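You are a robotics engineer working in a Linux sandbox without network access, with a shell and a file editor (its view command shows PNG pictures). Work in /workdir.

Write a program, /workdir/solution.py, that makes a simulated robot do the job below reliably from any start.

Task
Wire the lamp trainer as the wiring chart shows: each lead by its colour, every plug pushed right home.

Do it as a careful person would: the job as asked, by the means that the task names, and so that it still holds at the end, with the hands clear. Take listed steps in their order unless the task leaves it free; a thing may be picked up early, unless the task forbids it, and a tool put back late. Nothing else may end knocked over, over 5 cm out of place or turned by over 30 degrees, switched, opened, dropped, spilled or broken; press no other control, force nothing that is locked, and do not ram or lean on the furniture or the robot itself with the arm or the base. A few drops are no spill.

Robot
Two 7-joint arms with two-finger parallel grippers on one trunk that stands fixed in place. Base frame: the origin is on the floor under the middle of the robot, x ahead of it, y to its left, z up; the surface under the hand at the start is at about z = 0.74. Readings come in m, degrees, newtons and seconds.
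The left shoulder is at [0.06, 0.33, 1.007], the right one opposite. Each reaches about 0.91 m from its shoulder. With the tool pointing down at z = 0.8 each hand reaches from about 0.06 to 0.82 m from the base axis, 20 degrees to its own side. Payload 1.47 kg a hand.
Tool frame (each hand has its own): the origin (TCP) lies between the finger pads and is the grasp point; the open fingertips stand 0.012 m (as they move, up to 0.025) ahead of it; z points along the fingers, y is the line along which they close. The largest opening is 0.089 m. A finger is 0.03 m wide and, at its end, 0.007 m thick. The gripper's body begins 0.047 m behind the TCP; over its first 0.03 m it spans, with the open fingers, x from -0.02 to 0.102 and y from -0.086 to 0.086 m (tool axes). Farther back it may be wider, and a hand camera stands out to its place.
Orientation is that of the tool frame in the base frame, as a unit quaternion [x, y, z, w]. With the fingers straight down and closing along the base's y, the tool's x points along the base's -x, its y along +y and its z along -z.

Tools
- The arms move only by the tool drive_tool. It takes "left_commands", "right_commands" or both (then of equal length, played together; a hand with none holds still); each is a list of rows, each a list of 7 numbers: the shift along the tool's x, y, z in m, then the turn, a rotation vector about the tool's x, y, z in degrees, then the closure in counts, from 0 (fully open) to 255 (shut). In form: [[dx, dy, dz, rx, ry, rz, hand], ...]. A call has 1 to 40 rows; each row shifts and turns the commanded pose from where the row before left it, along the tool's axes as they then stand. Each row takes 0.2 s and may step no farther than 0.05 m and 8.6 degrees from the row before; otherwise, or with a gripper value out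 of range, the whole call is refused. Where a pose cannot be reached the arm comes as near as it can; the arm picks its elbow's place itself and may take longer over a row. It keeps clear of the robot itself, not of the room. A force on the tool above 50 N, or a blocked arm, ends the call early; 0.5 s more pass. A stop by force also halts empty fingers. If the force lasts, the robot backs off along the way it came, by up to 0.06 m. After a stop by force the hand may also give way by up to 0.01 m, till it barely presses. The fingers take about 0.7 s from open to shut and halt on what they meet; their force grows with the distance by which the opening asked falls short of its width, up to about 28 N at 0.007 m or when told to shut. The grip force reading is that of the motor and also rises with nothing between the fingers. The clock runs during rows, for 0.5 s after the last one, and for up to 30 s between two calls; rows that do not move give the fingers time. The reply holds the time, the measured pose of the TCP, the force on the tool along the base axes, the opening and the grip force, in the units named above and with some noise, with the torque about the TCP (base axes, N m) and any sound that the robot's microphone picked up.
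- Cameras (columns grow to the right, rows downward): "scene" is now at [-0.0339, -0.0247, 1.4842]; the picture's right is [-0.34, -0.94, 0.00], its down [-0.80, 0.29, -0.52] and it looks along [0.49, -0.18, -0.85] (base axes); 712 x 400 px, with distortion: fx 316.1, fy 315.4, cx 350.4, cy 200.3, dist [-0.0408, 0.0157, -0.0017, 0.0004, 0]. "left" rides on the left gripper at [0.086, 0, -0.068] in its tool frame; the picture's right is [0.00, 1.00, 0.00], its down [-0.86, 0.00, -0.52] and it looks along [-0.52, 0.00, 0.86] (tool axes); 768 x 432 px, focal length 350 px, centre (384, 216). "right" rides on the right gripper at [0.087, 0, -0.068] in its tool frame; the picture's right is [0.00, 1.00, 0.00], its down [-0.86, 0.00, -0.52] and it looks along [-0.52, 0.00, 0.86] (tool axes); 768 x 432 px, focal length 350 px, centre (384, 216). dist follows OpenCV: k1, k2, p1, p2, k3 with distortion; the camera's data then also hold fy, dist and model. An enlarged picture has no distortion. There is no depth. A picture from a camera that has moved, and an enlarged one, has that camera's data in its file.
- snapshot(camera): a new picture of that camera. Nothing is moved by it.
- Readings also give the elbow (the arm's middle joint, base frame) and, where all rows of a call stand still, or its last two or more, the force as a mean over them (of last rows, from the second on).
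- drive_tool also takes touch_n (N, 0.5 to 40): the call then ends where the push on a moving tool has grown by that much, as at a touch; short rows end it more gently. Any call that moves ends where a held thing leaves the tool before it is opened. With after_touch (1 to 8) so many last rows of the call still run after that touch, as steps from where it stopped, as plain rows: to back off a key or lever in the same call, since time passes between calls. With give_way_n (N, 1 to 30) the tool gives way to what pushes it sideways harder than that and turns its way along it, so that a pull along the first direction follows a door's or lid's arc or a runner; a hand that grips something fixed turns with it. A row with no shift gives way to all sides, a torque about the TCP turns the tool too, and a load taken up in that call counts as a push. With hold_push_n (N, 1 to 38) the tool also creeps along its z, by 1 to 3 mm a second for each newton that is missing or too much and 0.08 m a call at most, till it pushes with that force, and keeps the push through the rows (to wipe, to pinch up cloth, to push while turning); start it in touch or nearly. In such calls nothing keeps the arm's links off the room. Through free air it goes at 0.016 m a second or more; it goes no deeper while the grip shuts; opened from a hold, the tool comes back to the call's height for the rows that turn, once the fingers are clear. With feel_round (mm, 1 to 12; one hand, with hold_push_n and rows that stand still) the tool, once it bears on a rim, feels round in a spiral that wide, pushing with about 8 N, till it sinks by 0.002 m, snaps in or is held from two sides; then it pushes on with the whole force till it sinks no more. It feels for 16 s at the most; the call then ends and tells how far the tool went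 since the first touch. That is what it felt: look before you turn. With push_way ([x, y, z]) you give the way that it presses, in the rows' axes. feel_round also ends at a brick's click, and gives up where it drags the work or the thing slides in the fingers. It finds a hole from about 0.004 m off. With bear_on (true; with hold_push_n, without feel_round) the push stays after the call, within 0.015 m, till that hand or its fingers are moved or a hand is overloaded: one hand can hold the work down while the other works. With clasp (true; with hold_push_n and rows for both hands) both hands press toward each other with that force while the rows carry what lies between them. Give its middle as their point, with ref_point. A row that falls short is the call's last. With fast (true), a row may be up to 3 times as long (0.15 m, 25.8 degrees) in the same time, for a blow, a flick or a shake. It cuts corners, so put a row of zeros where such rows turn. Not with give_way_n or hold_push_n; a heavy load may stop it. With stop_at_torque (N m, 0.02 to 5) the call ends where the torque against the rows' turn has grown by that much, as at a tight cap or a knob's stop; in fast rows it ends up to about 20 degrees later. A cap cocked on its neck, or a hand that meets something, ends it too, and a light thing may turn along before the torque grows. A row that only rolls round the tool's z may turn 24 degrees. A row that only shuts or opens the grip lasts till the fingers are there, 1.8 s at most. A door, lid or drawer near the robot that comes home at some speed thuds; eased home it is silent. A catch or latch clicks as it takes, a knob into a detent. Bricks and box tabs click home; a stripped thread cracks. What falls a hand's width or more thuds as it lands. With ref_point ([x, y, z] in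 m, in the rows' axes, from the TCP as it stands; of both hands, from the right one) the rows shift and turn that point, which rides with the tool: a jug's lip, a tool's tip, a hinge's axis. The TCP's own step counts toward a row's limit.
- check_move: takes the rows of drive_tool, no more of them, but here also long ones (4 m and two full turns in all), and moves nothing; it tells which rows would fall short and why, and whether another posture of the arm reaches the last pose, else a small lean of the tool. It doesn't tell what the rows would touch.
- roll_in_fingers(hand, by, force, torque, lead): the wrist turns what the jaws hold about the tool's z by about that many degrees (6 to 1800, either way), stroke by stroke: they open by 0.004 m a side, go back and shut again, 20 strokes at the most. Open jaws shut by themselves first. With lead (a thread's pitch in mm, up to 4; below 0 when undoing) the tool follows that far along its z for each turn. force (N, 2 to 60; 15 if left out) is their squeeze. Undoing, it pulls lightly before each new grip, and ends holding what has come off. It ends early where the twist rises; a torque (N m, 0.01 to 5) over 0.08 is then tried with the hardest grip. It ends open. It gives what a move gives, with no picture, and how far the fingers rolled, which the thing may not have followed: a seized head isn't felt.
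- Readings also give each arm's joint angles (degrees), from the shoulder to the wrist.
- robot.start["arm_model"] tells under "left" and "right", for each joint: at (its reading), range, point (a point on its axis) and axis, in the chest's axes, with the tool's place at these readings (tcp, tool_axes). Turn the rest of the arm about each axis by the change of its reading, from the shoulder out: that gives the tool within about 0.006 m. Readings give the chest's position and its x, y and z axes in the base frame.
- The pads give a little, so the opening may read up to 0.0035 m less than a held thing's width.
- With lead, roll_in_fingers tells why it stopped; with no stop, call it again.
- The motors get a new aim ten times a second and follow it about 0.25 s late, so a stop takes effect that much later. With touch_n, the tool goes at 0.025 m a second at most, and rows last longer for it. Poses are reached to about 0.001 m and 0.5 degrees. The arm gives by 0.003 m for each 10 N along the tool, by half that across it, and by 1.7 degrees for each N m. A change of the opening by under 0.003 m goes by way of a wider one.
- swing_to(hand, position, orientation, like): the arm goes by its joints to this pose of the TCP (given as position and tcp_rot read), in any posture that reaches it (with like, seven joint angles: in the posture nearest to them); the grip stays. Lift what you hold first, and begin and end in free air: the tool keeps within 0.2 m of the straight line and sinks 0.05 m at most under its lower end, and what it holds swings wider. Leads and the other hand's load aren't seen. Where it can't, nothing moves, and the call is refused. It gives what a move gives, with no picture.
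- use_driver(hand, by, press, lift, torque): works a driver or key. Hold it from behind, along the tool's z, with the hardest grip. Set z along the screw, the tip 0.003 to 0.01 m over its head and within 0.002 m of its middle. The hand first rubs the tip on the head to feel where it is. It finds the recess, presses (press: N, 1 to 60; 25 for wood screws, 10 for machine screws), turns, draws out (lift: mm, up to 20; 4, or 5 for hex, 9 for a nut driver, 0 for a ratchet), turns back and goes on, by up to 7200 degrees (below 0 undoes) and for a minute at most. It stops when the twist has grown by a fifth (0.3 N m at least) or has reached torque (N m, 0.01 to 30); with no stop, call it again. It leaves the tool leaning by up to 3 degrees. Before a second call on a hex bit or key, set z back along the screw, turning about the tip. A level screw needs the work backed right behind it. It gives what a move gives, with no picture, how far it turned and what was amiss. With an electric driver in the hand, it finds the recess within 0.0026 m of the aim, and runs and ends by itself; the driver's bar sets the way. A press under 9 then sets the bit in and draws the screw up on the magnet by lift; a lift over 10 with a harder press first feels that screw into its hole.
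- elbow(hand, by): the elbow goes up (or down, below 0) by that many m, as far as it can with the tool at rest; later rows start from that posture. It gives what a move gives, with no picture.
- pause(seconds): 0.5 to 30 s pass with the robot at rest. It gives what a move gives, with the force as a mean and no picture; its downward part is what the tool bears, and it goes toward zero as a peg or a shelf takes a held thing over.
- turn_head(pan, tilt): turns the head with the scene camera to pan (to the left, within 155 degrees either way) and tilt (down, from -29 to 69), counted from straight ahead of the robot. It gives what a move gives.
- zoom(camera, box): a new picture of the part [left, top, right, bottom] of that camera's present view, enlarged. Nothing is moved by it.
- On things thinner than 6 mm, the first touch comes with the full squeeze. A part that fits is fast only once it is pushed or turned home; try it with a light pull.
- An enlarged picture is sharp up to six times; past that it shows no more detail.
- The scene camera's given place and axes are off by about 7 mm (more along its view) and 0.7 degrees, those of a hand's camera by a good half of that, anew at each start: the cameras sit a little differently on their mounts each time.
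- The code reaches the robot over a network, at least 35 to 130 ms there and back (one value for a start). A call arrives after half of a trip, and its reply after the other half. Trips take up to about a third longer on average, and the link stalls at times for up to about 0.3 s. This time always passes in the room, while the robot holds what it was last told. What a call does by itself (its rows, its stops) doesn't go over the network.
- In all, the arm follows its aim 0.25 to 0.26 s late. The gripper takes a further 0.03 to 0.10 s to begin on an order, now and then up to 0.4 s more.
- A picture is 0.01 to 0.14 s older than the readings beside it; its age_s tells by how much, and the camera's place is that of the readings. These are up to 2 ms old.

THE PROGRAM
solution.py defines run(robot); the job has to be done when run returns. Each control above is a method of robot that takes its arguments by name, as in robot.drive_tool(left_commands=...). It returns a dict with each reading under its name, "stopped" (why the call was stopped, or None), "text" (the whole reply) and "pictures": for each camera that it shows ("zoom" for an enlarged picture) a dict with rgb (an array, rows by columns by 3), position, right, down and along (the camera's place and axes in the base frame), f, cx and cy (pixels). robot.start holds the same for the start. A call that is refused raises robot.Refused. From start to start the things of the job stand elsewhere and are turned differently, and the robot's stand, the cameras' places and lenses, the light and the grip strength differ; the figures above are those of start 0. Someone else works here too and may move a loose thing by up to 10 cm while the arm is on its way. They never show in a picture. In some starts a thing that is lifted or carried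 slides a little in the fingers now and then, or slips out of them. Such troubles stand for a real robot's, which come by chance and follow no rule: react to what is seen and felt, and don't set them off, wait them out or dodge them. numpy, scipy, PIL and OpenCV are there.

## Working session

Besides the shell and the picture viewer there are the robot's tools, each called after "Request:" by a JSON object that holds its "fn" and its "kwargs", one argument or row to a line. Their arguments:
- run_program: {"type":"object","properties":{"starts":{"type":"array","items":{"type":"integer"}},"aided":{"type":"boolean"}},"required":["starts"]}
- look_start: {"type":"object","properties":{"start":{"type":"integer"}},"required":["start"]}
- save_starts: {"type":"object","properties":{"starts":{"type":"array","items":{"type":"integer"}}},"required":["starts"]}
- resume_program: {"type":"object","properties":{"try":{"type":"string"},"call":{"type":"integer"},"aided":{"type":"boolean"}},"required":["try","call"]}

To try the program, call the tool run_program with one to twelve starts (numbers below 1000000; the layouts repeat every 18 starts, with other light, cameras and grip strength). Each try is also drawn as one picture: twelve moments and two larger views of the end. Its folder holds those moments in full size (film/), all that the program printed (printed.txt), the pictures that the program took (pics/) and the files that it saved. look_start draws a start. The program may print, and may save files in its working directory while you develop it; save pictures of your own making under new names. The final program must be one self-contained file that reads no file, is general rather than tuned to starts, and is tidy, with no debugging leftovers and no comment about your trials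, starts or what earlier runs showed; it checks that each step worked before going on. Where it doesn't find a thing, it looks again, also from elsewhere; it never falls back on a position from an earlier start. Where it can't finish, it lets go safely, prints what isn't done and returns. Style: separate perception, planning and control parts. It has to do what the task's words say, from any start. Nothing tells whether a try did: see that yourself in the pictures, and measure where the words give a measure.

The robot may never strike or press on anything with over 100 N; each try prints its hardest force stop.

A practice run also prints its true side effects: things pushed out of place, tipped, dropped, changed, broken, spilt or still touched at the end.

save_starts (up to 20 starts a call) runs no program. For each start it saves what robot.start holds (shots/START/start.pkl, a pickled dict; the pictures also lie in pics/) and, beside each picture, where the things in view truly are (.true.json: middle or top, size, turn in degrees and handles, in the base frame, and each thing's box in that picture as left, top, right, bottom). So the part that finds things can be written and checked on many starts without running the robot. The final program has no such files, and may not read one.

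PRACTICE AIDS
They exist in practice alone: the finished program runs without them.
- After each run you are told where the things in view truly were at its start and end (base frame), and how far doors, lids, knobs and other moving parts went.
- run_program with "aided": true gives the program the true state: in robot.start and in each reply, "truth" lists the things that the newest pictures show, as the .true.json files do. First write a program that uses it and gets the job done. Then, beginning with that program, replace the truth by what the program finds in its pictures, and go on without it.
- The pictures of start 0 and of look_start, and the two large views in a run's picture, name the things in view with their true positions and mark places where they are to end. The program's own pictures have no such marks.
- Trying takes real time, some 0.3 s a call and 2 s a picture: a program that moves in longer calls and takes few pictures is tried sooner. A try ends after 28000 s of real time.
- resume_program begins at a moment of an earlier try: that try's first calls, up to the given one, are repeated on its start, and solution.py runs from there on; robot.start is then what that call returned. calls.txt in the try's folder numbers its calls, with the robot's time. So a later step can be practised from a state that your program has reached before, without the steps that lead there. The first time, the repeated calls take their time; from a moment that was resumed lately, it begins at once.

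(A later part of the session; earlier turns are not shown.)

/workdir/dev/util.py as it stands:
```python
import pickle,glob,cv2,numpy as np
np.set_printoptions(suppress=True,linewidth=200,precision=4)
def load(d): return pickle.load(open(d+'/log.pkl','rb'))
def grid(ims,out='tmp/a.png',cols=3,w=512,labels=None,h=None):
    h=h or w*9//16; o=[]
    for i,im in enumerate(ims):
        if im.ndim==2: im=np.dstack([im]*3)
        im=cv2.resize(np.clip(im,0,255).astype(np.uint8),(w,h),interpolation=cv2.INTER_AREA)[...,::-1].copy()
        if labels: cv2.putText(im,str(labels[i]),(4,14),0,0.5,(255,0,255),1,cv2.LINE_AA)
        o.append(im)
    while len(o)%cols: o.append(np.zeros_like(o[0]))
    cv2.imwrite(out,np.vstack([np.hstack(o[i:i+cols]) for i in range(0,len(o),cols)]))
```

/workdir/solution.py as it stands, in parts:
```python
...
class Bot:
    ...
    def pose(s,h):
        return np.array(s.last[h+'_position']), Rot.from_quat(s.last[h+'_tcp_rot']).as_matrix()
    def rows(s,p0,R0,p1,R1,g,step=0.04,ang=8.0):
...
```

```bash
mkdir -p /workdir/src && cd /workdir && cat > src/a_head.py <<'E'
"""Wires the lamp trainer as its wiring chart shows.

Perception finds the socket row, reads the chart and finds the plugs.  Planning
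picks the next plug, hand and path so that no lead gets tied into another.
Control moves the arms and checks each step.  Lengths are in m, angles in degrees.
"""

import itertools
from dataclasses import dataclass, replace

import cv2
import numpy as np
from scipy import ndimage
from scipy.optimize import least_squares
from scipy.spatial.transform import Rotation

# ------------------------------------------------------------------ the things

COLOURS = ("red", "yellow", "green", "blue", "black")
SIDES = {"left": 1, "right": -1}
UP = np.array([0.0, 0.0, 1.0])
ROUGH_TABLE = 0.74

SOCKETS = tuple(range(1, 11))
RED_SOCKETS = (1, 3, 5, 7)
SOCKET_PITCH = 0.051
SOCKET_HEIGHT = 0.045
SOCKET_RADIUS = 0.008
TRAINER_HALF_WIDTH = 0.265
TRAINER_DEPTH = 0.102
TRAINER_HEIGHT = 0.134
LAMP_LATERAL = -0.153

# Places along a plug's axis, counted from its middle toward the pin.
PLUG_TAIL, PLUG_BACK, PLUG_FACE, PLUG_TIP = -0.027, -0.016, 0.011, 0.027
PLUG_RADIUS = 0.006
CABLE_LENGTH = 0.41


def direction(heading):
    return np.array([np.cos(np.radians(heading)), np.sin(np.radians(heading)), 0.0])


def heading_of(vector):
    return float(np.degrees(np.arctan2(vector[1], vector[0])))


def wrap(angle):
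    return (angle + 180.0) % 360.0 - 180.0


def unit(vector):
    return vector / np.linalg.norm(vector, axis=-1, keepdims=True)


def socket_lateral(number):
    return SOCKET_PITCH * (5.5 - number)


@dataclass(frozen=True)
class Panel:
    """The trainer's front: the middle of its socket row and the heading into it."""

    centre: np.ndarray
    heading: float

    @property
    def axes(self):
        """Rows: to the left along the panel, out of the panel, up."""
        return np.array([direction(self.heading + 90), -direction(self.heading), UP])

    @property
    def table(self):
        return self.centre[2] - SOCKET_HEIGHT

    def point(self, lateral, out=0.0, up=0.0):
        return self.centre + np.stack(np.broadcast_arrays(lateral, out, up), -1) @ self.axes

    def on_table(self, lateral, out, height=PLUG_RADIUS):
        return self.point(lateral, out, height - SOCKET_HEIGHT)

    def socket(self, number):
        return self.point(socket_lateral(number))

    def local(self, points):
        return (np.asarray(points) - self.centre) @ self.axes.T


@dataclass(frozen=True)
class Plug:
    """A loose plug: its middle and the heading of its pin."""

    colour: str
    centre: np.ndarray
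    heading: float
    score: float = 1.0

    def point(self, along, across=0.0):
        along, across = np.broadcast_arrays(along, across)
        return (self.centre + along[..., None] * direction(self.heading)
                + across[..., None] * direction(self.heading + 90))

E
cat > src/b_see.py <<'E'

# ------------------------------------------------------------------ perception

class View:
    """A picture with its camera's place, corrected by the camera's mounting error."""

    def __init__(self, picture, mount=np.zeros(6)):
        self.picture = picture
        given = np.array([picture["right"], picture["down"], picture["along"]], float)
        self.axes = Rotation.from_rotvec(mount[3:]).as_matrix() @ given
        self.position = np.asarray(picture["position"], float) + mount[:3] @ given
        self.focal = float(picture["f"])
        self.middle = np.array([picture["cx"], picture["cy"]], float)
        self.rgb = picture["rgb"]

    def project(self, points):
        local = (np.asarray(points) - self.position) @ self.axes.T
        return self.middle + self.focal * local[..., :2] / np.maximum(local[..., 2:], 1e-3)

    def shows(self, points, margin=0.0):
        pixels = self.project(points)
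        size = np.array(self.rgb.shape[1::-1])
        return np.all((pixels > margin) & (pixels < size - margin), axis=-1)

    def sample(self, points):
        """The colours at these points in space, as floats."""
        pixels = (self.project(points) - 0.5).astype(np.float32)
        return cv2.remap(self.rgb.astype(np.float32), pixels[..., 0], pixels[..., 1],
                         cv2.INTER_LINEAR, borderMode=cv2.BORDER_REPLICATE)


def ramp(value, low, high):
    return np.clip((value - low) / (high - low), 0.0, 1.0)


def colour_shares(rgb, grey):
    """How well each pixel fits each lead colour, from 0 to 1, beside a given grey."""
    red, green, blue = np.moveaxis(rgb / grey, -1, 0)
    top = np.maximum(np.maximum(red, green), blue)
    scale = top + 0.08
    spread = (top - np.minimum(np.minimum(red, green), blue)) / scale
    return {
        "red": ramp((red - np.maximum(green, blue)) / scale, 0.25, 0.5) * ramp(green / scale, 0.5, 0.4),
        "yellow": ramp((np.minimum(red, green) - blue) / scale, 0.15, 0.35) * ramp(green / scale, 0.35, 0.45),
        "green": ramp((green - np.maximum(red, blue)) / scale, 0.1, 0.3),
        "blue": ramp((blue - np.maximum(red, green)) / scale, 0.12, 0.35),
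        "black": ramp(top, 0.72, 0.42) * ramp(spread, 0.42, 0.28),
    }


def ground_grey(rgb):
    """The colour of the plain ground that fills most of a picture."""
    pixels = rgb.reshape(-1, 3)[::5].astype(np.float32)
    top = pixels.max(axis=1)
    plain = pixels[(top - pixels.min(axis=1) < 0.3 * top) & (top > 50)]
    return np.median(plain if len(plain) else pixels, axis=0) + 1.0


def find_panel(view):
    """Looks for the socket row: red and dark discs at their pitch on a light panel."""
    cell = 0.002
    xs, ys = np.arange(0.25, 0.85, cell), np.arange(-0.6, 0.6, cell)
    grid = np.stack(np.broadcast_arrays(xs[:, None], ys[None, :], ROUGH_TABLE + SOCKET_HEIGHT), -1)
    rgb = view.sample(grid)

    def spots(image):
        inner = cv2.blur(image, (5, 3))
        beside = np.maximum(np.roll(inner, 8, axis=1), np.roll(inner, -8, axis=1))
        return cv2.dilate(np.clip(inner - beside, 0, 0.5), np.ones((2, 2), np.uint8))

    grey = ground_grey(rgb)
    red = spots(colour_shares(rgb, grey)["red"].astype(np.float32))
    dark = spots(-(rgb[..., 1] / grey[1]).astype(np.float32))
    best = (0.0, None)
    for heading in np.arange(-35.0, 35.1, 0.5):
        total = np.zeros_like(red)
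        for number in SOCKETS:
            shift = -np.round(direction(heading + 90)[:2] * socket_lateral(number) / cell).astype(int)
            total += np.roll(red if number in RED_SOCKETS else 0.6 * dark, shift, axis=(0, 1))
        where = np.unravel_index(np.argmax(total), total.shape)
        if total[where] > best[0]:
            best = (total[where], Panel(grid[where], float(heading)))
    return best[1] if best[0] > 1.5 else None


def fit_disc(view, panel, lateral, up):
    """The middle of a socket's disc near this place on the panel, or None."""
    angles = np.linspace(0, 2 * np.pi, 36, endpoint=False)
    rays = np.stack([np.cos(angles), np.sin(angles)], -1)
    middle = np.array([lateral, up])
    for reach in (0.003, 0.0015):
        radii = SOCKET_RADIUS + np.arange(-reach, reach, 0.0001)
        places = middle + rays[:, None] * radii[None, :, None]
        points = panel.point(places[..., 0], 0.0, places[..., 1])
        if not view.shows(points).all():
            return None
        rise = ndimage.gaussian_filter1d(view.sample(points)[..., 1], 4, axis=1, order=1, mode="nearest")
        edge = radii[np.argmax(rise, axis=1)]
        clear = rise.max(axis=1) > max(0.8, 0.3 * np.percentile(rise.max(axis=1), 80))
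        if clear.sum() < 20:
            return None
        rim = middle + rays[clear] * edge[clear, None]
        fit = least_squares(lambda p: np.linalg.norm(rim - p[:2], axis=1) - p[2],
                            np.r_[middle, SOCKET_RADIUS], loss="cauchy", f_scale=0.0002, x_scale=0.001)
        middle = fit.x[:2]
    if np.sum(np.abs(fit.fun) < 0.0004) < 25 or abs(fit.x[2] - SOCKET_RADIUS) > 0.0008:
        return None
    return middle


def find_sockets(view, panel, numbers, slack):
    """The pixels of those empty sockets that show within slack of where they should."""
    cell, half = 0.001, 11
    room = int(slack / cell) + 5
    steps = np.arange(-room - half, room + half + 1) * cell
    span = np.arange(-half, half + 1) * cell
    disc = ramp(np.hypot(span[:, None], span[None, :]), SOCKET_RADIUS - cell, SOCKET_RADIUS + cell)
    matches = {}
    for number in numbers:
        if view.shows(panel.socket(number), 8):
            patch = view.sample(panel.point(socket_lateral(number) + steps[:, None], 0.0, steps[None, :]))
            match = cv2.matchTemplate(patch[..., 1], disc.astype(np.float32), cv2.TM_CCOEFF_NORMED)
            matches[number] = np.clip(match, 0, 1) ** 3
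    if not matches:
        return {}
    together = sum(ndimage.maximum_filter(match, 5) for match in matches.values())[5:-5, 5:-5]
    row, column = np.unravel_index(np.argmax(together), together.shape)
    found = {}
    for number, match in matches.items():
        near = match[row:row + 11, column:column + 11]
        shift = (np.array(np.unravel_index(np.argmax(near), near.shape)) + (row, column) - room) * cell
        middle = fit_disc(view, panel, socket_lateral(number) + shift[0], shift[1]) if near.max() > 0.15 else None
        if middle is not None:
            found[number] = view.project(panel.point(middle[0], 0.0, middle[1]))
    return found


class Calibration:
    """Fits the panel's pose and the cameras' mounting errors to all sockets seen."""

    SPREAD = {"scene": (0.006, 0.008), "left": (0.003, 0.005), "right": (0.003, 0.005)}

    def __init__(self, panel):
        self.panel = panel
        self.mounts = {camera: np.zeros(6) for camera in self.SPREAD}
        self.sightings = []

    def view(self, camera, picture):
        return View(picture, self.mounts[camera])

    def add(self, camera, picture, slack):
        found = find_sockets(self.view(camera, picture), self.panel, SOCKETS, slack)
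        if len(found) >= 2:
            self.sightings.append((camera, picture, np.array(list(found)), np.array(list(found.values()))))
            self.solve()
        return len(found)

    def misfit(self, panel, mounts):
        """Per picture, how far each socket shows from where it should, in mm at the socket."""
        errors = []
        for camera, picture, numbers, pixels in self.sightings:
            view, points = View(picture, mounts[camera]), panel.socket(numbers)
            depth = (points - view.position) @ view.axes[2]
            errors.append((view.project(points) - pixels) * (1000 * depth / view.focal)[:, None])
        return errors

    def solve(self):
        def unpack(x):
            return Panel(x[:3], float(np.degrees(x[3]))), dict(zip(self.SPREAD, x[4:].reshape(-1, 6)))

        def residuals(x):
            errors = np.concatenate(self.misfit(*unpack(x))).ravel() / 0.15
            softened = errors / (1 + (errors / 2) ** 2) ** 0.4
            return np.r_[softened, x[4:] / spread, (x[2] - SOCKET_HEIGHT - ROUGH_TABLE) / 0.02]

        spread = np.repeat(list(self.SPREAD.values()), 3)
        start = np.r_[self.panel.centre, np.radians(self.panel.heading), np.concatenate(list(self.mounts.values()))]
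        self.panel, self.mounts = unpack(least_squares(residuals, start, x_scale=0.005, max_nfev=60).x)


def terminal_rings(rgb):
    """The middles of the small closed rings in a picture."""
    grey = rgb.max(axis=2).astype(np.float32) / 2 + rgb.min(axis=2) / 2
    paper = cv2.dilate(cv2.GaussianBlur(grey, (0, 0), 1.5), np.ones((15, 15), np.uint8))
    rings = []
    for level in (0.6, 0.7, 0.8):
        count, _, stats, middles = cv2.connectedComponentsWithStats((grey > level * paper).astype(np.uint8), connectivity=4)
        for (_, _, width, height, area), middle in zip(stats[1:count], middles[1:count]):
            round_hole = 20 <= area <= 900 and 0.65 < width / height < 1.55 and area > 0.62 * width * height
            if round_hole and all(np.linalg.norm(middle - other) > 3 for other in rings):
                rings.append(middle)
    return np.array(rings).reshape(-1, 2)


def ring_rows(rings):
    """Yields the rows of ten evenly spaced rings, each from left to right."""
    for first, second in itertools.permutations(rings, 2):
        step = second - first
        if not (15 < step[0] < 90 and abs(step[1]) < 0.6 * step[0]):
            continue
        row = [first, second]
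        while len(row) < len(SOCKETS):
            misses = np.linalg.norm(rings - (2 * row[-1] - row[-2]), axis=1)
            if misses.min() > 0.1 * step[0]:
                break
            row.append(rings[np.argmin(misses)])
        if len(row) == len(SOCKETS):
            yield np.array(row)


def read_chart(rgb):
    """Maps each colour to its two socket numbers, by the line under each terminal."""
    for row in ring_rows(terminal_rings(rgb)):
        pitch = np.linalg.norm(row[-1] - row[0]) / (len(row) - 1)
        downs, sides = np.linspace(0.3, 0.7, 7) * pitch, np.linspace(-0.3, 0.3, 25) * pitch
        wiring = {colour: [] for colour in COLOURS}
        for number, (x, y) in zip(SOCKETS, row):
            columns, rows = np.meshgrid(x + sides, y + downs)
            patch = cv2.remap(rgb, columns.astype(np.float32), rows.astype(np.float32), cv2.INTER_LINEAR)
            shares = colour_shares(patch.astype(np.float32), ground_grey(patch))
            strength = {colour: np.median(np.sort(share, axis=1)[:, -3:].mean(axis=1)) for colour, share in shares.items()}
            colour = max(COLOURS, key=lambda name: strength[name] * (0.6 if name == "black" else 1.0))
            if strength[colour] > 0.4:
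                wiring[colour].append(number)
        if all(len(numbers) == 2 for numbers in wiring.values()):
            return {colour: tuple(numbers) for colour, numbers in wiring.items()}
    return None


class TableMap:
    """Where each lead colour shows on the table, seen from above in the panel's axes."""

    CELL = 0.001

    def __init__(self, view, panel, laterals, outs):
        self.panel = panel
        self.corner = np.array([laterals[0], outs[0]])
        lateral, out = np.meshgrid(np.arange(*laterals, self.CELL), np.arange(*outs, self.CELL), indexing="ij")
        points = panel.on_table(lateral, out)
        self.seen = view.shows(points) & ((out > 0.004) | (np.abs(lateral) > TRAINER_HALF_WIDTH + 0.004))
        self.rgb = view.sample(points)
        grey = ground_grey(self.rgb[self.seen & (out > 0.02) & (np.abs(lateral) < 0.3)] if self.seen.any() else self.rgb)
        light = cv2.medianBlur(np.clip(self.rgb.mean(axis=2), 0, 255).astype(np.uint8), 45) / grey.mean()
        shares = colour_shares(self.rgb, grey * np.clip(light, 0.6, 1.25)[..., None])
        self.shares = {colour: (share * self.seen).astype(np.float32) for colour, share in shares.items()}

    def share(self, colour, points):
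        cells = (self.panel.local(points)[..., :2] - self.corner) / self.CELL
        return ndimage.map_coordinates(self.shares[colour], np.moveaxis(cells, -1, 0), order=1)

    def likeness(self, plug, shifts):
        """How much each shifted plug looks right: a thick body, bare flanks and pin, a cable behind."""
        def share(along, across):
            points = plug.point(np.array(along)[:, None], np.array(across)[None, :])
            return self.share(plug.colour, points + shifts[:, None, None])

        body = np.linspace(-0.014, 0.009, 7)
        filled = share(body, [-0.004, -0.002, 0, 0.002, 0.004]).mean(axis=(1, 2))
        flanks = share(body, [-0.0095, 0.0095]).mean(axis=1)
        ahead = share([0.015, 0.018, 0.022], [-0.005, -0.003, 0, 0.003, 0.005]).mean(axis=(1, 2))
        neck = share([-0.019, -0.022, -0.025], [-0.001, 0.001]).mean(axis=(1, 2))
        tail = share([-0.03, -0.035, -0.04], np.linspace(-0.005, 0.005, 7))
        cable = tail.max(axis=2).mean(axis=1) - tail[..., [0, -1]].min(axis=2).mean(axis=1)
        return filled - 0.35 * flanks.sum(axis=1) - 0.5 * ahead + 0.2 * (neck - 1) + 0.3 * (cable - 1)

    def best_plug(self, colour, centre, headings, reach, step):
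        steps = np.arange(-reach, reach + step / 2, step)
        best = None
        for heading in headings:
            plug = Plug(colour, centre, wrap(heading))
            shifts = plug.point(steps[:, None], steps[None, :] / 3).reshape(-1, 3) - centre
            scores = self.likeness(plug, shifts)
            if best is None or scores.max() > best.score:
                best = replace(plug, centre=centre + shifts[np.argmax(scores)], score=float(scores.max()))
        return best

    def plugs(self, colour):
        """The loose plugs of this colour, the surest first."""
        share = self.shares[colour]
        thick = cv2.blur(share, (9, 9)) - cv2.blur(share, (31, 31))
        labels, count = ndimage.label(thick > 0.33)
        found = []
        for cell in ndimage.center_of_mass(thick, labels, range(1, count + 1)):
            centre = self.panel.on_table(*(self.corner + np.array(cell) * self.CELL))
            plug = self.best_plug(colour, centre, range(0, 360, 12), 0.009, 0.003)
            if plug.score > 0.25:
                plug = self.best_plug(colour, plug.centre, plug.heading + np.arange(-9, 10, 1.5), 0.003, 0.001)
                found.append(plug)
        kept = []
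        for plug in sorted(found, key=lambda plug: -plug.score):
            if plug.score > 0.45 and all(np.linalg.norm(plug.centre - other.centre) > 0.018 for other in kept):
                kept.append(plug)
        return kept

E
cat > dev/build.py <<'E'
import sys,glob
src=''.join(open(f).read() for f in sorted(glob.glob('/workdir/src/[a-y]_*.py')))
open('/workdir/dev/sol.py','w').write(src)
if len(sys.argv)>1:
    extra=''.join(open('/workdir/dev/'+f).read() for f in sys.argv[1:] if f!='final')
    open('/workdir/solution.py','w').write(src.rstrip('\n')+'\n'+extra)
E
cat > dev/t1.py <<'E'
from util import *
from sol import *
import time
for s in (3,4,5,9,12,14,15,16):
    L=load(f'runs/008_start{s}')
    T=L[1]['truth']; tr=[t for t in T if t['name']=='lamp trainer'][0]; h=tr['yaw']+90; O=np.array(tr['centre'])-direction(h)*.0424; O[2]=.785
    t0=time.time(); P=find_panel(View(L[1]['pic'])); t1=time.time()
    print(s,'panel',P and (P.centre-O,P.heading-h),round(t1-t0,1),read_chart(L[2]['pic']['rgb']),round(time.time()-t1,1))
    if P is None: continue
    C=Calibration(P); n=[C.add('scene',L[1]['pic'],0.006)]
    t0=time.time()
    for l in L:
        if l['tag']=='cal': n.append(C.add(l['cam'],l['pic'],0.022 if not any(x[0]==l['cam'] for x in C.sightings) else 0.008))
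    e=np.concatenate(C.misfit(C.panel,C.mounts))
    print('   ',n,'rms',np.sqrt(np.mean(e**2)).round(3),'max',np.abs(e).max().round(2),(C.panel.centre-O)*1000,round(C.panel.heading-h,2),round(time.time()-t0,1))
    print('   ',{k:(np.r_[v[:3]*1000,np.degrees(v[3:])]).round(2).tolist() for k,v in C.mounts.items()})
    t0=time.time(); M=TableMap(C.view('scene',L[1]['pic']),C.panel,(-0.5,0.42),(-0.12,0.42)); o=''
    for c in COLOURS:
        tp=[np.array(t['centre']) for t in T if t['name']==c+' test plug']
        o+=c[:3]+':'+' '.join('(%.2f %.1fmm %d)'%(p.score,1000*min(np.linalg.norm(p.centre-q) for q in tp),p.heading) for p in M.plugs(c))+' '
    print('   ',o,round(time.time()-t0,1))
E
./py dev/build.py && ./py dev/t1.py
```

```text
Traceback (most recent call last):
  File "/workdir/dev/t1.py", line 6, in <module>
    T=L[1]['truth']; tr=[t for t in T if t['name']=='lamp trainer'][0]; h=tr['yaw']+90; O=np.array(tr['centre'])-direction(h)*.0424; O[2]=.785
                        ~~~~~~~~~~~~~~~~~~~~~~~~~~~~~~~~~~~~~~~~~~~^^^
IndexError: list index out of range
```

```bash
cd /workdir && sed -i "s/T=L\[1\]\['truth'\]; tr=/T=[t for l in L for t in l['truth']]; tr=/" dev/t1.py && ./py dev/t1.py
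```

```text
3 panel (array([ 0.0015, -0.0098,  0.    ]), 1.0) 0.3 {'red': (1, 3), 'yellow': (2, 7), 'green': (6, 9), 'blue': (5, 8), 'black': (4, 10)} 0.0
    [8, 8, 5, 4, 4, 6, 10, 3, 4, 4, 6] rms 0.213 max 1.06 [ 2.0308 -1.0472  0.1771] 0.29 2.6
    {'scene': [-2.32, 1.25, 11.25, -0.09, 0.27, -1.1], 'left': [0.53, -0.83, -0.94, -0.55, 0.2, 0.2], 'right': [0.33, 0.57, 4.79, -0.4, 0.04, -0.01]}
    red:(1.00 1.8mm -84) (1.00 1.5mm 78) yel:(1.00 2.2mm 85) (0.65 199.0mm -97) (0.65 221.0mm -87) (0.55 305.5mm -156) (0.50 288.7mm 177) gre:(1.00 1.7mm -93) (1.00 2.6mm 85) blu:(1.00 1.6mm 84) (0.89 4.9mm -94) (0.47 33.1mm -82) bla:(0.90 2.2mm 79) (0.72 307.6mm 145) (0.62 98.7mm -108) (0.62 405.3mm 25) (0.56 24.8mm 73) (0.50 360.0mm -154)  3.2
4 panel (array([ 0.0092, -0.0063,  0.    ]), -0.5) 0.3 {'red': (1, 3), 'yellow': (2, 7), 'green': (6, 9), 'blue': (5, 8), 'black': (4, 10)} 0.0
    [10, 9, 4, 4, 6, 5, 10, 3, 4, 5, 6] rms 0.32 max 1.32 [-0.4525 -0.3962 -0.1755] -0.38 3.0
    {'scene': [-3.55, 3.04, 4.15, 0.24, 0.08, -0.08], 'left': [-4.65, 0.67, 2.72, -0.05, -0.2, 0.18], 'right': [-1.48, -0.5, -0.3, -0.18, -0.18, -0.01]}
    red:(1.00 2.1mm -103) (1.00 0.9mm 70) yel:(0.59 107.7mm 81) (0.56 198.1mm 84) gre:(1.00 1.1mm -91) (1.00 2.2mm 91) blu:(1.00 1.1mm -91) bla:(0.99 2.0mm 91) (0.86 3.5mm -90) (0.64 392.1mm -18) (0.59 340.8mm 34)  2.0
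5 panel (array([0.0089, 0.0016, 0.    ]), 0.0) 0.2 {'red': (1, 3), 'yellow': (2, 7), 'green': (6, 9), 'blue': (5, 8), 'black': (4, 10)} 0.0
    [10, 7, 7, 8, 8, 6, 10, 5, 4, 4, 6] rms 0.3 max 1.82 [ 1.2658  0.7677 -1.9511] 0.04 1.6
    {'scene': [0.28, 2.77, 0.24, 0.26, -0.04, -0.17], 'left': [2.98, -1.17, 0.7, 0.55, -0.28, 0.01], 'right': [-2.13, -3.82, 0.28, 0.24, -0.09, 0.06]}
    red:(1.00 3.1mm -91) (1.00 4.7mm 87) (0.52 32.7mm -106) yel:(0.62 105.7mm 82) (0.54 242.3mm 85) gre:(1.00 3.0mm -91) blu: bla:(0.95 2.3mm -91) (0.78 21.4mm 90) (0.60 375.4mm -16) (0.49 188.6mm -94)  1.3
9 panel (array([-0.0077,  0.0022,  0.    ]), -2.5) 0.2 {'red': (1, 3), 'yellow': (2, 7), 'green': (6, 9), 'blue': (5, 8), 'black': (4, 10)} 0.0
    [10, 6, 4, 4, 6, 6, 9, 4, 4, 6, 6] rms 0.242 max 0.92 [-0.6739 -0.0435 -0.0801] -0.21 2.6
    {'scene': [4.05, -2.56, 2.16, -0.25, 0.19, 0.95], 'left': [-1.31, -2.51, -4.51, -0.1, 0.2, -0.11], 'right': [3.65, 2.14, -3.19, 0.18, 0.1, 0.11]}
    red:(1.00 1.9mm -85) (1.00 1.3mm 90) yel:(1.00 0.7mm 87) (0.54 188.7mm -61) (0.52 209.2mm -157) gre:(1.00 0.6mm -82) (0.99 2.1mm 96) blu:(0.99 1.2mm 90) (0.59 28.8mm 109) bla:(0.86 2.8mm 84) (0.64 80.3mm -126) (0.64 348.8mm 21) (0.57 27.1mm 103) (0.57 363.3mm 157) (0.55 66.1mm 54)  2.3
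12 panel (array([ 0.0042, -0.0107,  0.    ]), -1.0) 0.2 {'red': (1, 3), 'yellow': (2, 7), 'green': (6, 9), 'blue': (5, 8), 'black': (4, 10)} 0.0
    [9, 7, 4, 4, 5, 6, 10, 4, 5, 4, 6] rms 0.281 max 1.04 [ 1.1741 -1.1586 -0.375 ] -0.14 3.1
    {'scene': [-2.98, 0.27, -18.27, 0.0, 0.4, -0.01], 'left': [-1.48, -0.67, -1.56, -0.13, -0.04, -0.07], 'right': [-5.43, 2.28, -4.67, -0.07, -0.3, -0.15]}
    red:(1.00 2.2mm -96) (1.00 2.5mm 66) yel:(0.65 180.3mm -96) (0.65 195.0mm -81) (0.64 237.6mm -150) gre:(1.00 2.3mm -88) (1.00 2.3mm 87) (0.47 32.0mm 108) (0.46 32.3mm -96) blu:(0.99 3.4mm 85) bla:(0.98 2.1mm 63) (0.75 327.2mm 150) (0.65 380.1mm 25) (0.62 18.7mm 78) (0.56 321.4mm 30) (0.50 156.6mm -124)  2.7
14 panel (array([0.0041, 0.0022, 0.    ]), 0.0) 0.2 {'red': (1, 3), 'yellow': (2, 7), 'green': (6, 9), 'blue': (5, 8), 'black': (4, 10)} 0.0
    [9, 10, 4, 4, 5, 4, 9, 4, 4, 5, 6] rms 0.295 max 1.15 [ 1.1665 -0.7733 -1.3919] 0.2 2.5
    {'scene': [-2.0, 1.54, 9.05, 0.06, -0.28, -0.26], 'left': [1.51, -5.57, 10.06, -0.3, -0.01, 0.3], 'right': [0.95, 0.78, 0.58, 0.25, -0.36, 0.17]}
    red:(1.00 1.9mm -87) (1.00 2.1mm 79) (0.49 222.0mm -69) yel:(0.62 253.0mm 81) gre:(1.00 2.2mm 75) (0.61 30.0mm 97) blu:(1.00 1.6mm -82) (1.00 2.0mm 87) (0.54 29.2mm -85) bla:(0.92 3.9mm -85) (0.66 19.7mm -84) (0.62 355.0mm -18) (0.56 319.0mm 36) (0.53 372.3mm -79)  2.7
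15 panel (array([ 0.0031, -0.0012,  0.    ]), 0.0) 0.3 {'red': (1, 3), 'yellow': (2, 7), 'green': (6, 9), 'blue': (5, 8), 'black': (4, 10)} 0.0
    [10, 9, 4, 4, 6, 6, 7, 3, 4, 4, 6] rms 0.59 max 2.53 [ 0.0434 -1.2315 -0.4584] 0.23 5.2
    {'scene': [-1.68, 0.48, -1.65, 0.02, -0.04, -0.6], 'left': [-1.57, -3.24, -5.41, -0.36, -0.26, -0.23], 'right': [-4.59, 4.51, 4.89, 0.16, -0.07, -0.32]}
    red:(1.00 2.1mm -85) (1.00 3.9mm 94) yel:(0.65 225.2mm -82) (0.63 219.4mm -16) (0.62 194.1mm -157) (0.60 30.5mm -75) gre:(1.00 1.5mm -87) (0.96 2.3mm 90) (0.55 29.0mm 79) blu:(1.00 1.2mm 82) (0.59 29.4mm 72) (0.52 86.9mm -96) bla:(1.00 1.5mm 88) (0.63 301.6mm 145) (0.56 445.2mm 16) (0.55 28.5mm 106) (0.53 381.2mm -156)  3.3
16 panel (array([-0.0107,  0.0118,  0.    ]), 0.0) 0.3 {'red': (1, 3), 'yellow': (2, 7), 'green': (6, 9), 'blue': (5, 8), 'black': (4, 10)} 0.1
    [7, 9, 4, 4, 6, 6, 9, 5, 5, 5, 6] rms 0.27 max 0.99 [ 0.569  -0.5892  0.2137] 0.09 3.9
    {'scene': [3.46, -6.03, -4.45, -0.47, -0.42, -0.15], 'left': [-2.15, -0.88, 0.94, 0.19, -0.03, 0.59], 'right': [-3.16, -1.31, -7.4, 0.1, 0.02, -0.15]}
    red:(1.00 1.1mm -84) (1.00 2.8mm 93) yel:(0.57 242.5mm -100) (0.53 315.2mm -171) gre:(1.00 2.0mm 87) (0.93 2.8mm -96) blu:(1.00 0.7mm -91) (1.00 0.5mm 88) bla:(0.67 26.1mm -99) (0.65 315.5mm 25) (0.62 22.5mm 106) (0.59 275.3mm -22) (0.52 302.3mm 84)  3.3
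```

```bash
cd /workdir && cat > dev/t2.py <<'E'
from util import *
from sol import *
import time
for s in (3,9,15,16):
    L=load(f'runs/008_start{s}')
    C=Calibration(find_panel(View(L[1]['pic']))); n=[C.add('scene',L[1]['pic'],0.006)]
    for l in L:
        if l['tag']=='cal': n.append(C.add(l['cam'],l['pic'],0.022 if not any(x[0]==l['cam'] for x in C.sightings) else 0.008))
    print(s,L[3]['pic']['f'],L[10]['pic']['f'])
    if s==15:
      for x,e in zip(C.sightings,C.misfit(C.panel,C.mounts)): print(x[0],x[1]['age_s'],x[2],e.T.round(1).tolist())
    # richer models
    def fit(kind):
        def res(x):
            P=Panel(x[:3],np.degrees(x[3])); out=[]
            for cam,pic,nums,pix in C.sightings:
                i=list(C.SPREAD).index(cam); v=View(pic,x[4+6*i:10+6*i])
                if 'f' in kind: v.focal*=1+x[22+i]
                pts=P.point(socket_lateral(nums)*(1+(x[25] if 'p' in kind else 0)),0,socket_lateral(nums)*(x[26] if 'r' in kind else 0))
                q=v.project(pts)
                if 'k' in kind and cam!='scene': d=(q-v.middle)/v.focal; q=v.middle+v.focal*d*(1+x[27+i-1]*(d**2).sum(1)[:,None])
                if 'c' in kind and cam!='scene': q=q+x[29+2*(i-1):31+2*(i-1)]*350
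                out.append((q-pix)*(1000*((pts-v.position)@v.axes[2])/v.focal)[:,None])
            return np.r_[np.concatenate(out).ravel()/.15,x[4:22]/.005,x[22:]/.05]
        x=np.r_[C.panel.centre,np.radians(C.panel.heading),np.concatenate(list(C.mounts.values())),np.zeros(11)]
        r=least_squares(res,x,x_scale=.005,loss='soft_l1'); e=r.fun[:-29]*.15
        print('  ',kind,np.sqrt(np.mean(e**2)).round(3),np.median(np.abs(e)).round(3),r.x[:3],r.x[22:])
    for k in ('','f','p','r','k','c','fprkc'): fit(k)
E
./py dev/t2.py
```

```text
3 349.9 349.9
    0.194 0.09 [0.5345 0.0309 0.7852] [0. 0. 0. 0. 0. 0. 0. 0. 0. 0. 0.]
   f 0.191 0.091 [0.5345 0.0309 0.7852] [ 0.0122 -0.0025 -0.0004  0.      0.      0.      0.      0.      0.      0.      0.    ]
   p 0.194 0.091 [0.5345 0.0309 0.7852] [-0.      0.      0.     -0.0001  0.      0.      0.      0.      0.      0.      0.    ]
   r 0.193 0.089 [0.5345 0.0309 0.7852] [ 0.      0.      0.      0.     -0.0003  0.      0.      0.      0.      0.      0.    ]
   k 0.195 0.078 [0.5345 0.0309 0.7852] [-0.      0.      0.     -0.     -0.      0.0018 -0.0004  0.      0.      0.      0.    ]
   c 0.187 0.074 [0.5344 0.0309 0.7851] [ 0.     -0.      0.     -0.      0.     -0.      0.     -0.0031 -0.0002  0.0003  0.003 ]
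   fprkc 0.178 0.072 [0.5343 0.0309 0.7853] [ 0.0138 -0.0014  0.0017 -0.0015 -0.0015  0.0014 -0.0008 -0.0041 -0.0017 -0.0003  0.004 ]
9 349.9 349.9
    0.217 0.121 [ 0.5909 -0.0244  0.7847] [0. 0. 0. 0. 0. 0. 0. 0. 0. 0. 0.]
   f 0.22 0.104 [ 0.591  -0.0244  0.7848] [0.0026 0.0044 0.003  0.     0.     0.     0.     0.     0.     0.     0.    ]
   p 0.211 0.109 [ 0.591  -0.0244  0.7845] [0.     0.     0.     0.0028 0.     0.     0.     0.     0.     0.     0.    ]
   r 0.195 0.123 [ 0.5909 -0.0243  0.7848] [ 0.      0.      0.      0.     -0.0031  0.      0.      0.      0.      0.      0.    ]
   k 0.213 0.124 [ 0.5909 -0.0244  0.7847] [ 0.      0.      0.      0.      0.     -0.0012  0.0024  0.      0.      0.      0.    ]
   c 0.191 0.109 [ 0.5909 -0.0243  0.7847] [-0.      0.      0.      0.     -0.      0.      0.     -0.0005  0.0027  0.0053 -0.0026]
   fprkc 0.176 0.098 [ 0.5909 -0.0243  0.7846] [ 0.0008 -0.0001 -0.0014  0.0019 -0.0024 -0.0003  0.001  -0.0013  0.0032  0.0033 -0.0025]
15 349.9 349.9
scene 0.103 [ 1  2  3  4  5  6  7  8  9 10] [[0.0, 0.2, -0.1, -0.2, -0.1, 0.1, 0.1, 0.0, -0.0, 0.0], [0.1, -0.0, -0.1, -0.1, 0.1, 0.0, 0.0, 0.0, -0.0, -0.0]]
left 0.093 [ 1  2  3  4  5  7  8  9 10] [[-0.0, 0.1, 0.4, 0.5, 0.6, 0.3, 0.2, 0.1, -0.2], [0.1, -0.0, 0.1, -0.0, -0.1, -0.2, -0.1, -0.2, -0.3]]
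left 0.117 [5 7 8 9] [[-0.2, 0.0, 0.1, 0.0], [0.2, 0.2, 0.2, 0.1]]
left 0.1 [ 6  8  9 10] [[0.0, 0.0, -0.0, -0.3], [-0.1, 0.1, 0.1, -0.0]]
left 0.097 [2 3 4 6 8 9] [[-2.5, -2.0, -1.8, -1.9, -2.2, -2.5], [1.4, 1.1, 0.9, 0.8, 1.0, 1.0]]
left 0.111 [1 2 3 6 7 8] [[-1.8, -1.2, -0.7, -0.4, -0.5, -0.8], [-0.3, -0.2, -0.2, -0.1, 0.0, 0.0]]
right 0.116 [ 3  4  5  7  8  9 10] [[0.1, -0.0, 0.2, 0.1, 0.1, 0.2, 0.0], [0.0, 0.0, 0.0, 0.0, 0.1, 0.0, 0.0]]
right 0.106 [3 4 6] [[-0.1, -0.0, -0.1], [0.2, 0.0, -0.2]]
right 0.096 [1 2 3 5] [[-0.0, -0.1, -0.0, 0.0], [0.1, 0.0, 0.0, -0.0]]
right 0.11 [5 7 8 9] [[-0.2, -0.3, -0.2, -0.2], [-0.2, -0.2, -0.1, -0.1]]
right 0.1 [ 3  4  5  8  9 10] [[-0.0, 0.1, 0.2, 0.1, 0.1, -0.1], [0.0, 0.0, -0.0, 0.0, 0.1, 0.0]]
    0.422 0.124 [0.5855 0.0202 0.7851] [0. 0. 0. 0. 0. 0. 0. 0. 0. 0. 0.]
   f 0.411 0.114 [0.5855 0.0203 0.785 ] [-0.0017 -0.0066  0.0022  0.      0.      0.      0.      0.      0.      0.      0.    ]
   p 0.426 0.117 [0.5855 0.0202 0.7849] [0.    0.    0.    0.001 0.    0.    0.    0.    0.    0.    0.   ]
   r 0.405 0.116 [0.5855 0.0202 0.785 ] [0.     0.     0.     0.     0.0029 0.     0.     0.     0.     0.     0.    ]
   k 0.424 0.118 [0.5855 0.0202 0.785 ] [-0.     -0.      0.     -0.      0.     -0.0034  0.0005  0.      0.      0.      0.    ]
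   c 0.3 0.091 [0.5854 0.0201 0.7849] [-0.      0.      0.     -0.      0.      0.      0.     -0.0141  0.0185 -0.0019 -0.0072]
   fprkc 0.293 0.078 [0.5852 0.0202 0.7849] [-0.0006 -0.0053  0.0011 -0.001   0.0013 -0.001  -0.0006 -0.0139  0.0185 -0.0009 -0.0067]
16 349.9 349.9
    0.222 0.122 [ 0.435  -0.0524  0.7849] [0. 0. 0. 0. 0. 0. 0. 0. 0. 0. 0.]
   f 0.219 0.123 [ 0.4351 -0.0524  0.785 ] [-0.0048  0.0014  0.0036  0.      0.      0.      0.      0.      0.      0.      0.    ]
   p 0.22 0.125 [ 0.4351 -0.0524  0.7848] [0.     0.     0.     0.0018 0.     0.     0.     0.     0.     0.     0.    ]
   r 0.173 0.109 [ 0.435  -0.0524  0.7849] [ 0.      0.      0.      0.     -0.0039  0.      0.      0.      0.      0.      0.    ]
   k 0.214 0.123 [ 0.435  -0.0525  0.7849] [ 0.      0.     -0.      0.     -0.     -0.0016  0.0036  0.      0.      0.      0.    ]
   c 0.187 0.082 [ 0.4351 -0.0523  0.785 ] [-0.     -0.      0.      0.      0.      0.     -0.     -0.001   0.0044  0.0031 -0.0075]
   fprkc 0.134 0.068 [ 0.4351 -0.0524  0.7848] [-0.0056 -0.0009  0.0018  0.0014 -0.0043 -0.0006  0.0012 -0.0035  0.005   0.0002 -0.0048]
```

```bash
cd /workdir && ./py - <<'E'
import re
s=open('src/b_see.py').read()
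a=s.index('def colour_shares'); b=s.index('def ground_grey')
s=s[:a]+'''def colour_shares(rgb, grey):
    """How well each pixel fits each lead colour, from 0 to 1, beside a given grey."""
    red, green, blue = np.moveaxis(rgb / grey, -1, 0)
    top = np.maximum(np.maximum(red, green), blue)
    scale = top + 0.08
    spread = (top - np.minimum(np.minimum(red, green), blue)) / scale
    return {
        "red": ramp((red - np.maximum(green, blue)) / scale, 0.25, 0.5) * ramp(green / scale, 0.5, 0.4),
        "yellow": ramp((np.minimum(red, green) - blue) / scale, 0.15, 0.35) * ramp(green / scale, 0.45, 0.55),
        "green": ramp((green - np.maximum(red, blue)) / scale, 0.1, 0.3),
        "blue": ramp((blue - np.maximum(red, green)) / scale, 0.12, 0.35),
        "black": ramp(top, 0.72, 0.42) * ramp(spread, 0.42, 0.28),
    }


def colour_strength(rgb, grey, colour):
    """A measure of one colour that is linear in the pixel values, so that blur leaves edges in place."""
    weights = {"red": (1, -0.5, -0.5), "yellow": (0.5, 0.5, -1), "green": (-0.75, 1, -0.25),
               "blue": (-0.75, -0.25, 1), "black": (-0.33, -0.34, -0.33)}[colour]
    return ((rgb / grey - 1) @ np.array(weights)).astype(np.float32)


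'''+s[b:]
a=s.index('        shares = colour_shares(self.rgb, grey * np.clip'); b=s.index('    def share(self')
s=s[:a]+'''        grey = grey * np.clip(light, 0.6, 1.25)[..., None]
        self.shares = {}
        for colour, fit in colour_shares(self.rgb, grey).items():
            strength = colour_strength(self.rgb, grey, colour)
            peak = cv2.dilate(cv2.blur(strength * (fit > 0.5), (3, 3)), np.ones((9, 9), np.uint8))
            low, high = (0.5, 0.8) if colour == "black" else (0.3, 0.65)
            self.shares[colour] = np.minimum(fit, ramp(strength / np.maximum(peak, 0.2), low, high)) * self.seen

'''+s[b:]
a=s.index('        labels, count = ndimage.label(thick'); b=s.index('            plug = self.best_plug(colour, centre, range')
s=s[:a]+'''        thick = cv2.GaussianBlur(thick, (0, 0), 3) * (cv2.blur(share, (31, 31)) < 0.55)
        found = []
        for cell in np.argwhere((thick > 0.27) & (thick == ndimage.maximum_filter(thick, 15))):
            centre = self.panel.on_table(*(self.corner + cell * self.CELL))
'''+s[b:]
s=s.replace('range(0, 360, 12), 0.009, 0.003)','range(0, 360, 12), 0.012, 0.003)').replace('steps[None, :] / 3','steps[None, ::2] / 3')
open('src/b_see.py','w').write(s)
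E
cat > dev/t3.py <<'E'
from util import *
from sol import *
import time
ims=[]
for s in (3,4,9,12,14,15,16):
    L=load(f'runs/008_start{s}'); T=[t for l in L for t in l['truth']]
    C=Calibration(find_panel(View(L[1]['pic']))); C.add('scene',L[1]['pic'],0.006)
    for l in (L[3],L[4],L[7]): C.add(l['cam'],l['pic'],0.022)
    t0=time.time(); M=TableMap(C.view('scene',L[1]['pic']),C.panel,(-0.5,0.42),(-0.12,0.42)); o=''
    for c in COLOURS:
        tp=[np.array(t['centre']) for t in T if t['name']==c+' test plug']
        o+=c[:3]+':'+' '.join('(%.2f %.0f)'%(p.score,1000*min(np.linalg.norm(p.centre-q) for q in tp)) for p in M.plugs(c))+' '
    print(s,o,round(time.time()-t0,1))
    if s in (3,16):
        pal=dict(red=(255,0,0),yellow=(255,255,0),green=(0,255,0),blue=(0,90,255),black=(255,255,255))
        ims+=[M.rgb.transpose(1,0,2)[:,::-1],sum(M.shares[c][...,None]*np.array(pal[c]) for c in COLOURS).transpose(1,0,2)[:,::-1]]
grid(ims,'tmp/a.png',2,920,h=540)
E
./py dev/build.py && ./py dev/t3.py
```

```text
3 red:(1.00 4) (1.00 5) yel:(1.00 4) (1.00 4) (0.78 223) (0.47 251) (0.46 205) gre:(1.00 4) (0.99 4) blu:(1.00 5) (1.00 4) (0.53 32) bla:(0.99 4) (0.88 5) (0.84 338) (0.72 306) (0.63 315) (0.62 100) (0.60 404) (0.55 384) (0.47 347) (0.46 33)  2.8
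4 red:(1.00 3) (1.00 3) yel:(1.00 3) (1.00 3) (0.71 192) (0.62 111) (0.61 122) (0.54 160) (0.52 236) (0.49 165) (0.48 216) (0.47 113) (0.47 133) gre:(1.00 3) (1.00 3) blu:(1.00 3) (1.00 4) (0.54 32) (0.51 30) bla:(0.98 5) (0.82 3) (0.77 414) (0.75 347) (0.75 312) (0.54 388) (0.49 394)  3.2
9 red:(1.00 3) (1.00 1) yel:(1.00 1) (1.00 2) (0.52 208) (0.45 258) gre:(1.00 1) (0.98 1) blu:(1.00 1) (0.99 2) (0.47 33) (0.46 218) bla:(0.84 397) (0.81 4) (0.80 5) (0.77 376) (0.74 305) (0.72 315) (0.65 79) (0.61 349) (0.56 368) (0.55 29) (0.54 66)  2.7
12 red:(1.00 6) (1.00 7) yel:(1.00 6) (1.00 7) (0.64 237) (0.46 151) (0.46 193) gre:(1.00 7) (0.99 6) blu:(1.00 6) (1.00 6) (0.55 30) bla:(0.96 358) (0.92 6) (0.80 8) (0.76 321) (0.75 280) (0.65 379) (0.57 323) (0.50 157) (0.48 29)  3.7
14 red:(0.99 2) (0.99 2) (0.47 222) yel:(1.00 3) (1.00 2) (0.71 200) (0.65 113) (0.62 186) (0.61 196) (0.59 157) (0.57 253) (0.56 224) (0.56 209) (0.55 144) (0.51 30) (0.50 29) (0.45 227) gre:(1.00 3) (0.99 2) (0.53 30) blu:(1.00 2) (1.00 2) (0.50 30) bla:(0.99 2) (0.91 3) (0.76 376) (0.73 292) (0.73 313) (0.69 367) (0.50 323)  4.3
15 red:(1.00 6) (0.99 8) yel:(1.00 6) (1.00 7) (0.62 193) (0.58 227) gre:(1.00 6) (0.96 6) blu:(1.00 6) (1.00 7) (0.54 27) (0.45 90) bla:(0.99 7) (0.93 341) (0.79 7) (0.74 284) (0.71 349) (0.60 421) (0.55 442)  3.3
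16 red:(1.00 3) (0.98 4) yel:(1.00 3) (1.00 4) (0.62 184) (0.59 149) (0.58 194) (0.58 262) (0.58 175) (0.56 160) (0.56 198) (0.55 180) (0.55 228) (0.55 150) (0.54 156) (0.52 182) (0.51 314) gre:(1.00 4) (1.00 3) blu:(1.00 3) (1.00 3) bla:(0.95 5) (0.93 6) (0.81 335) (0.76 282) (0.75 240) (0.73 295) (0.60 278) (0.51 303)  4.1
```

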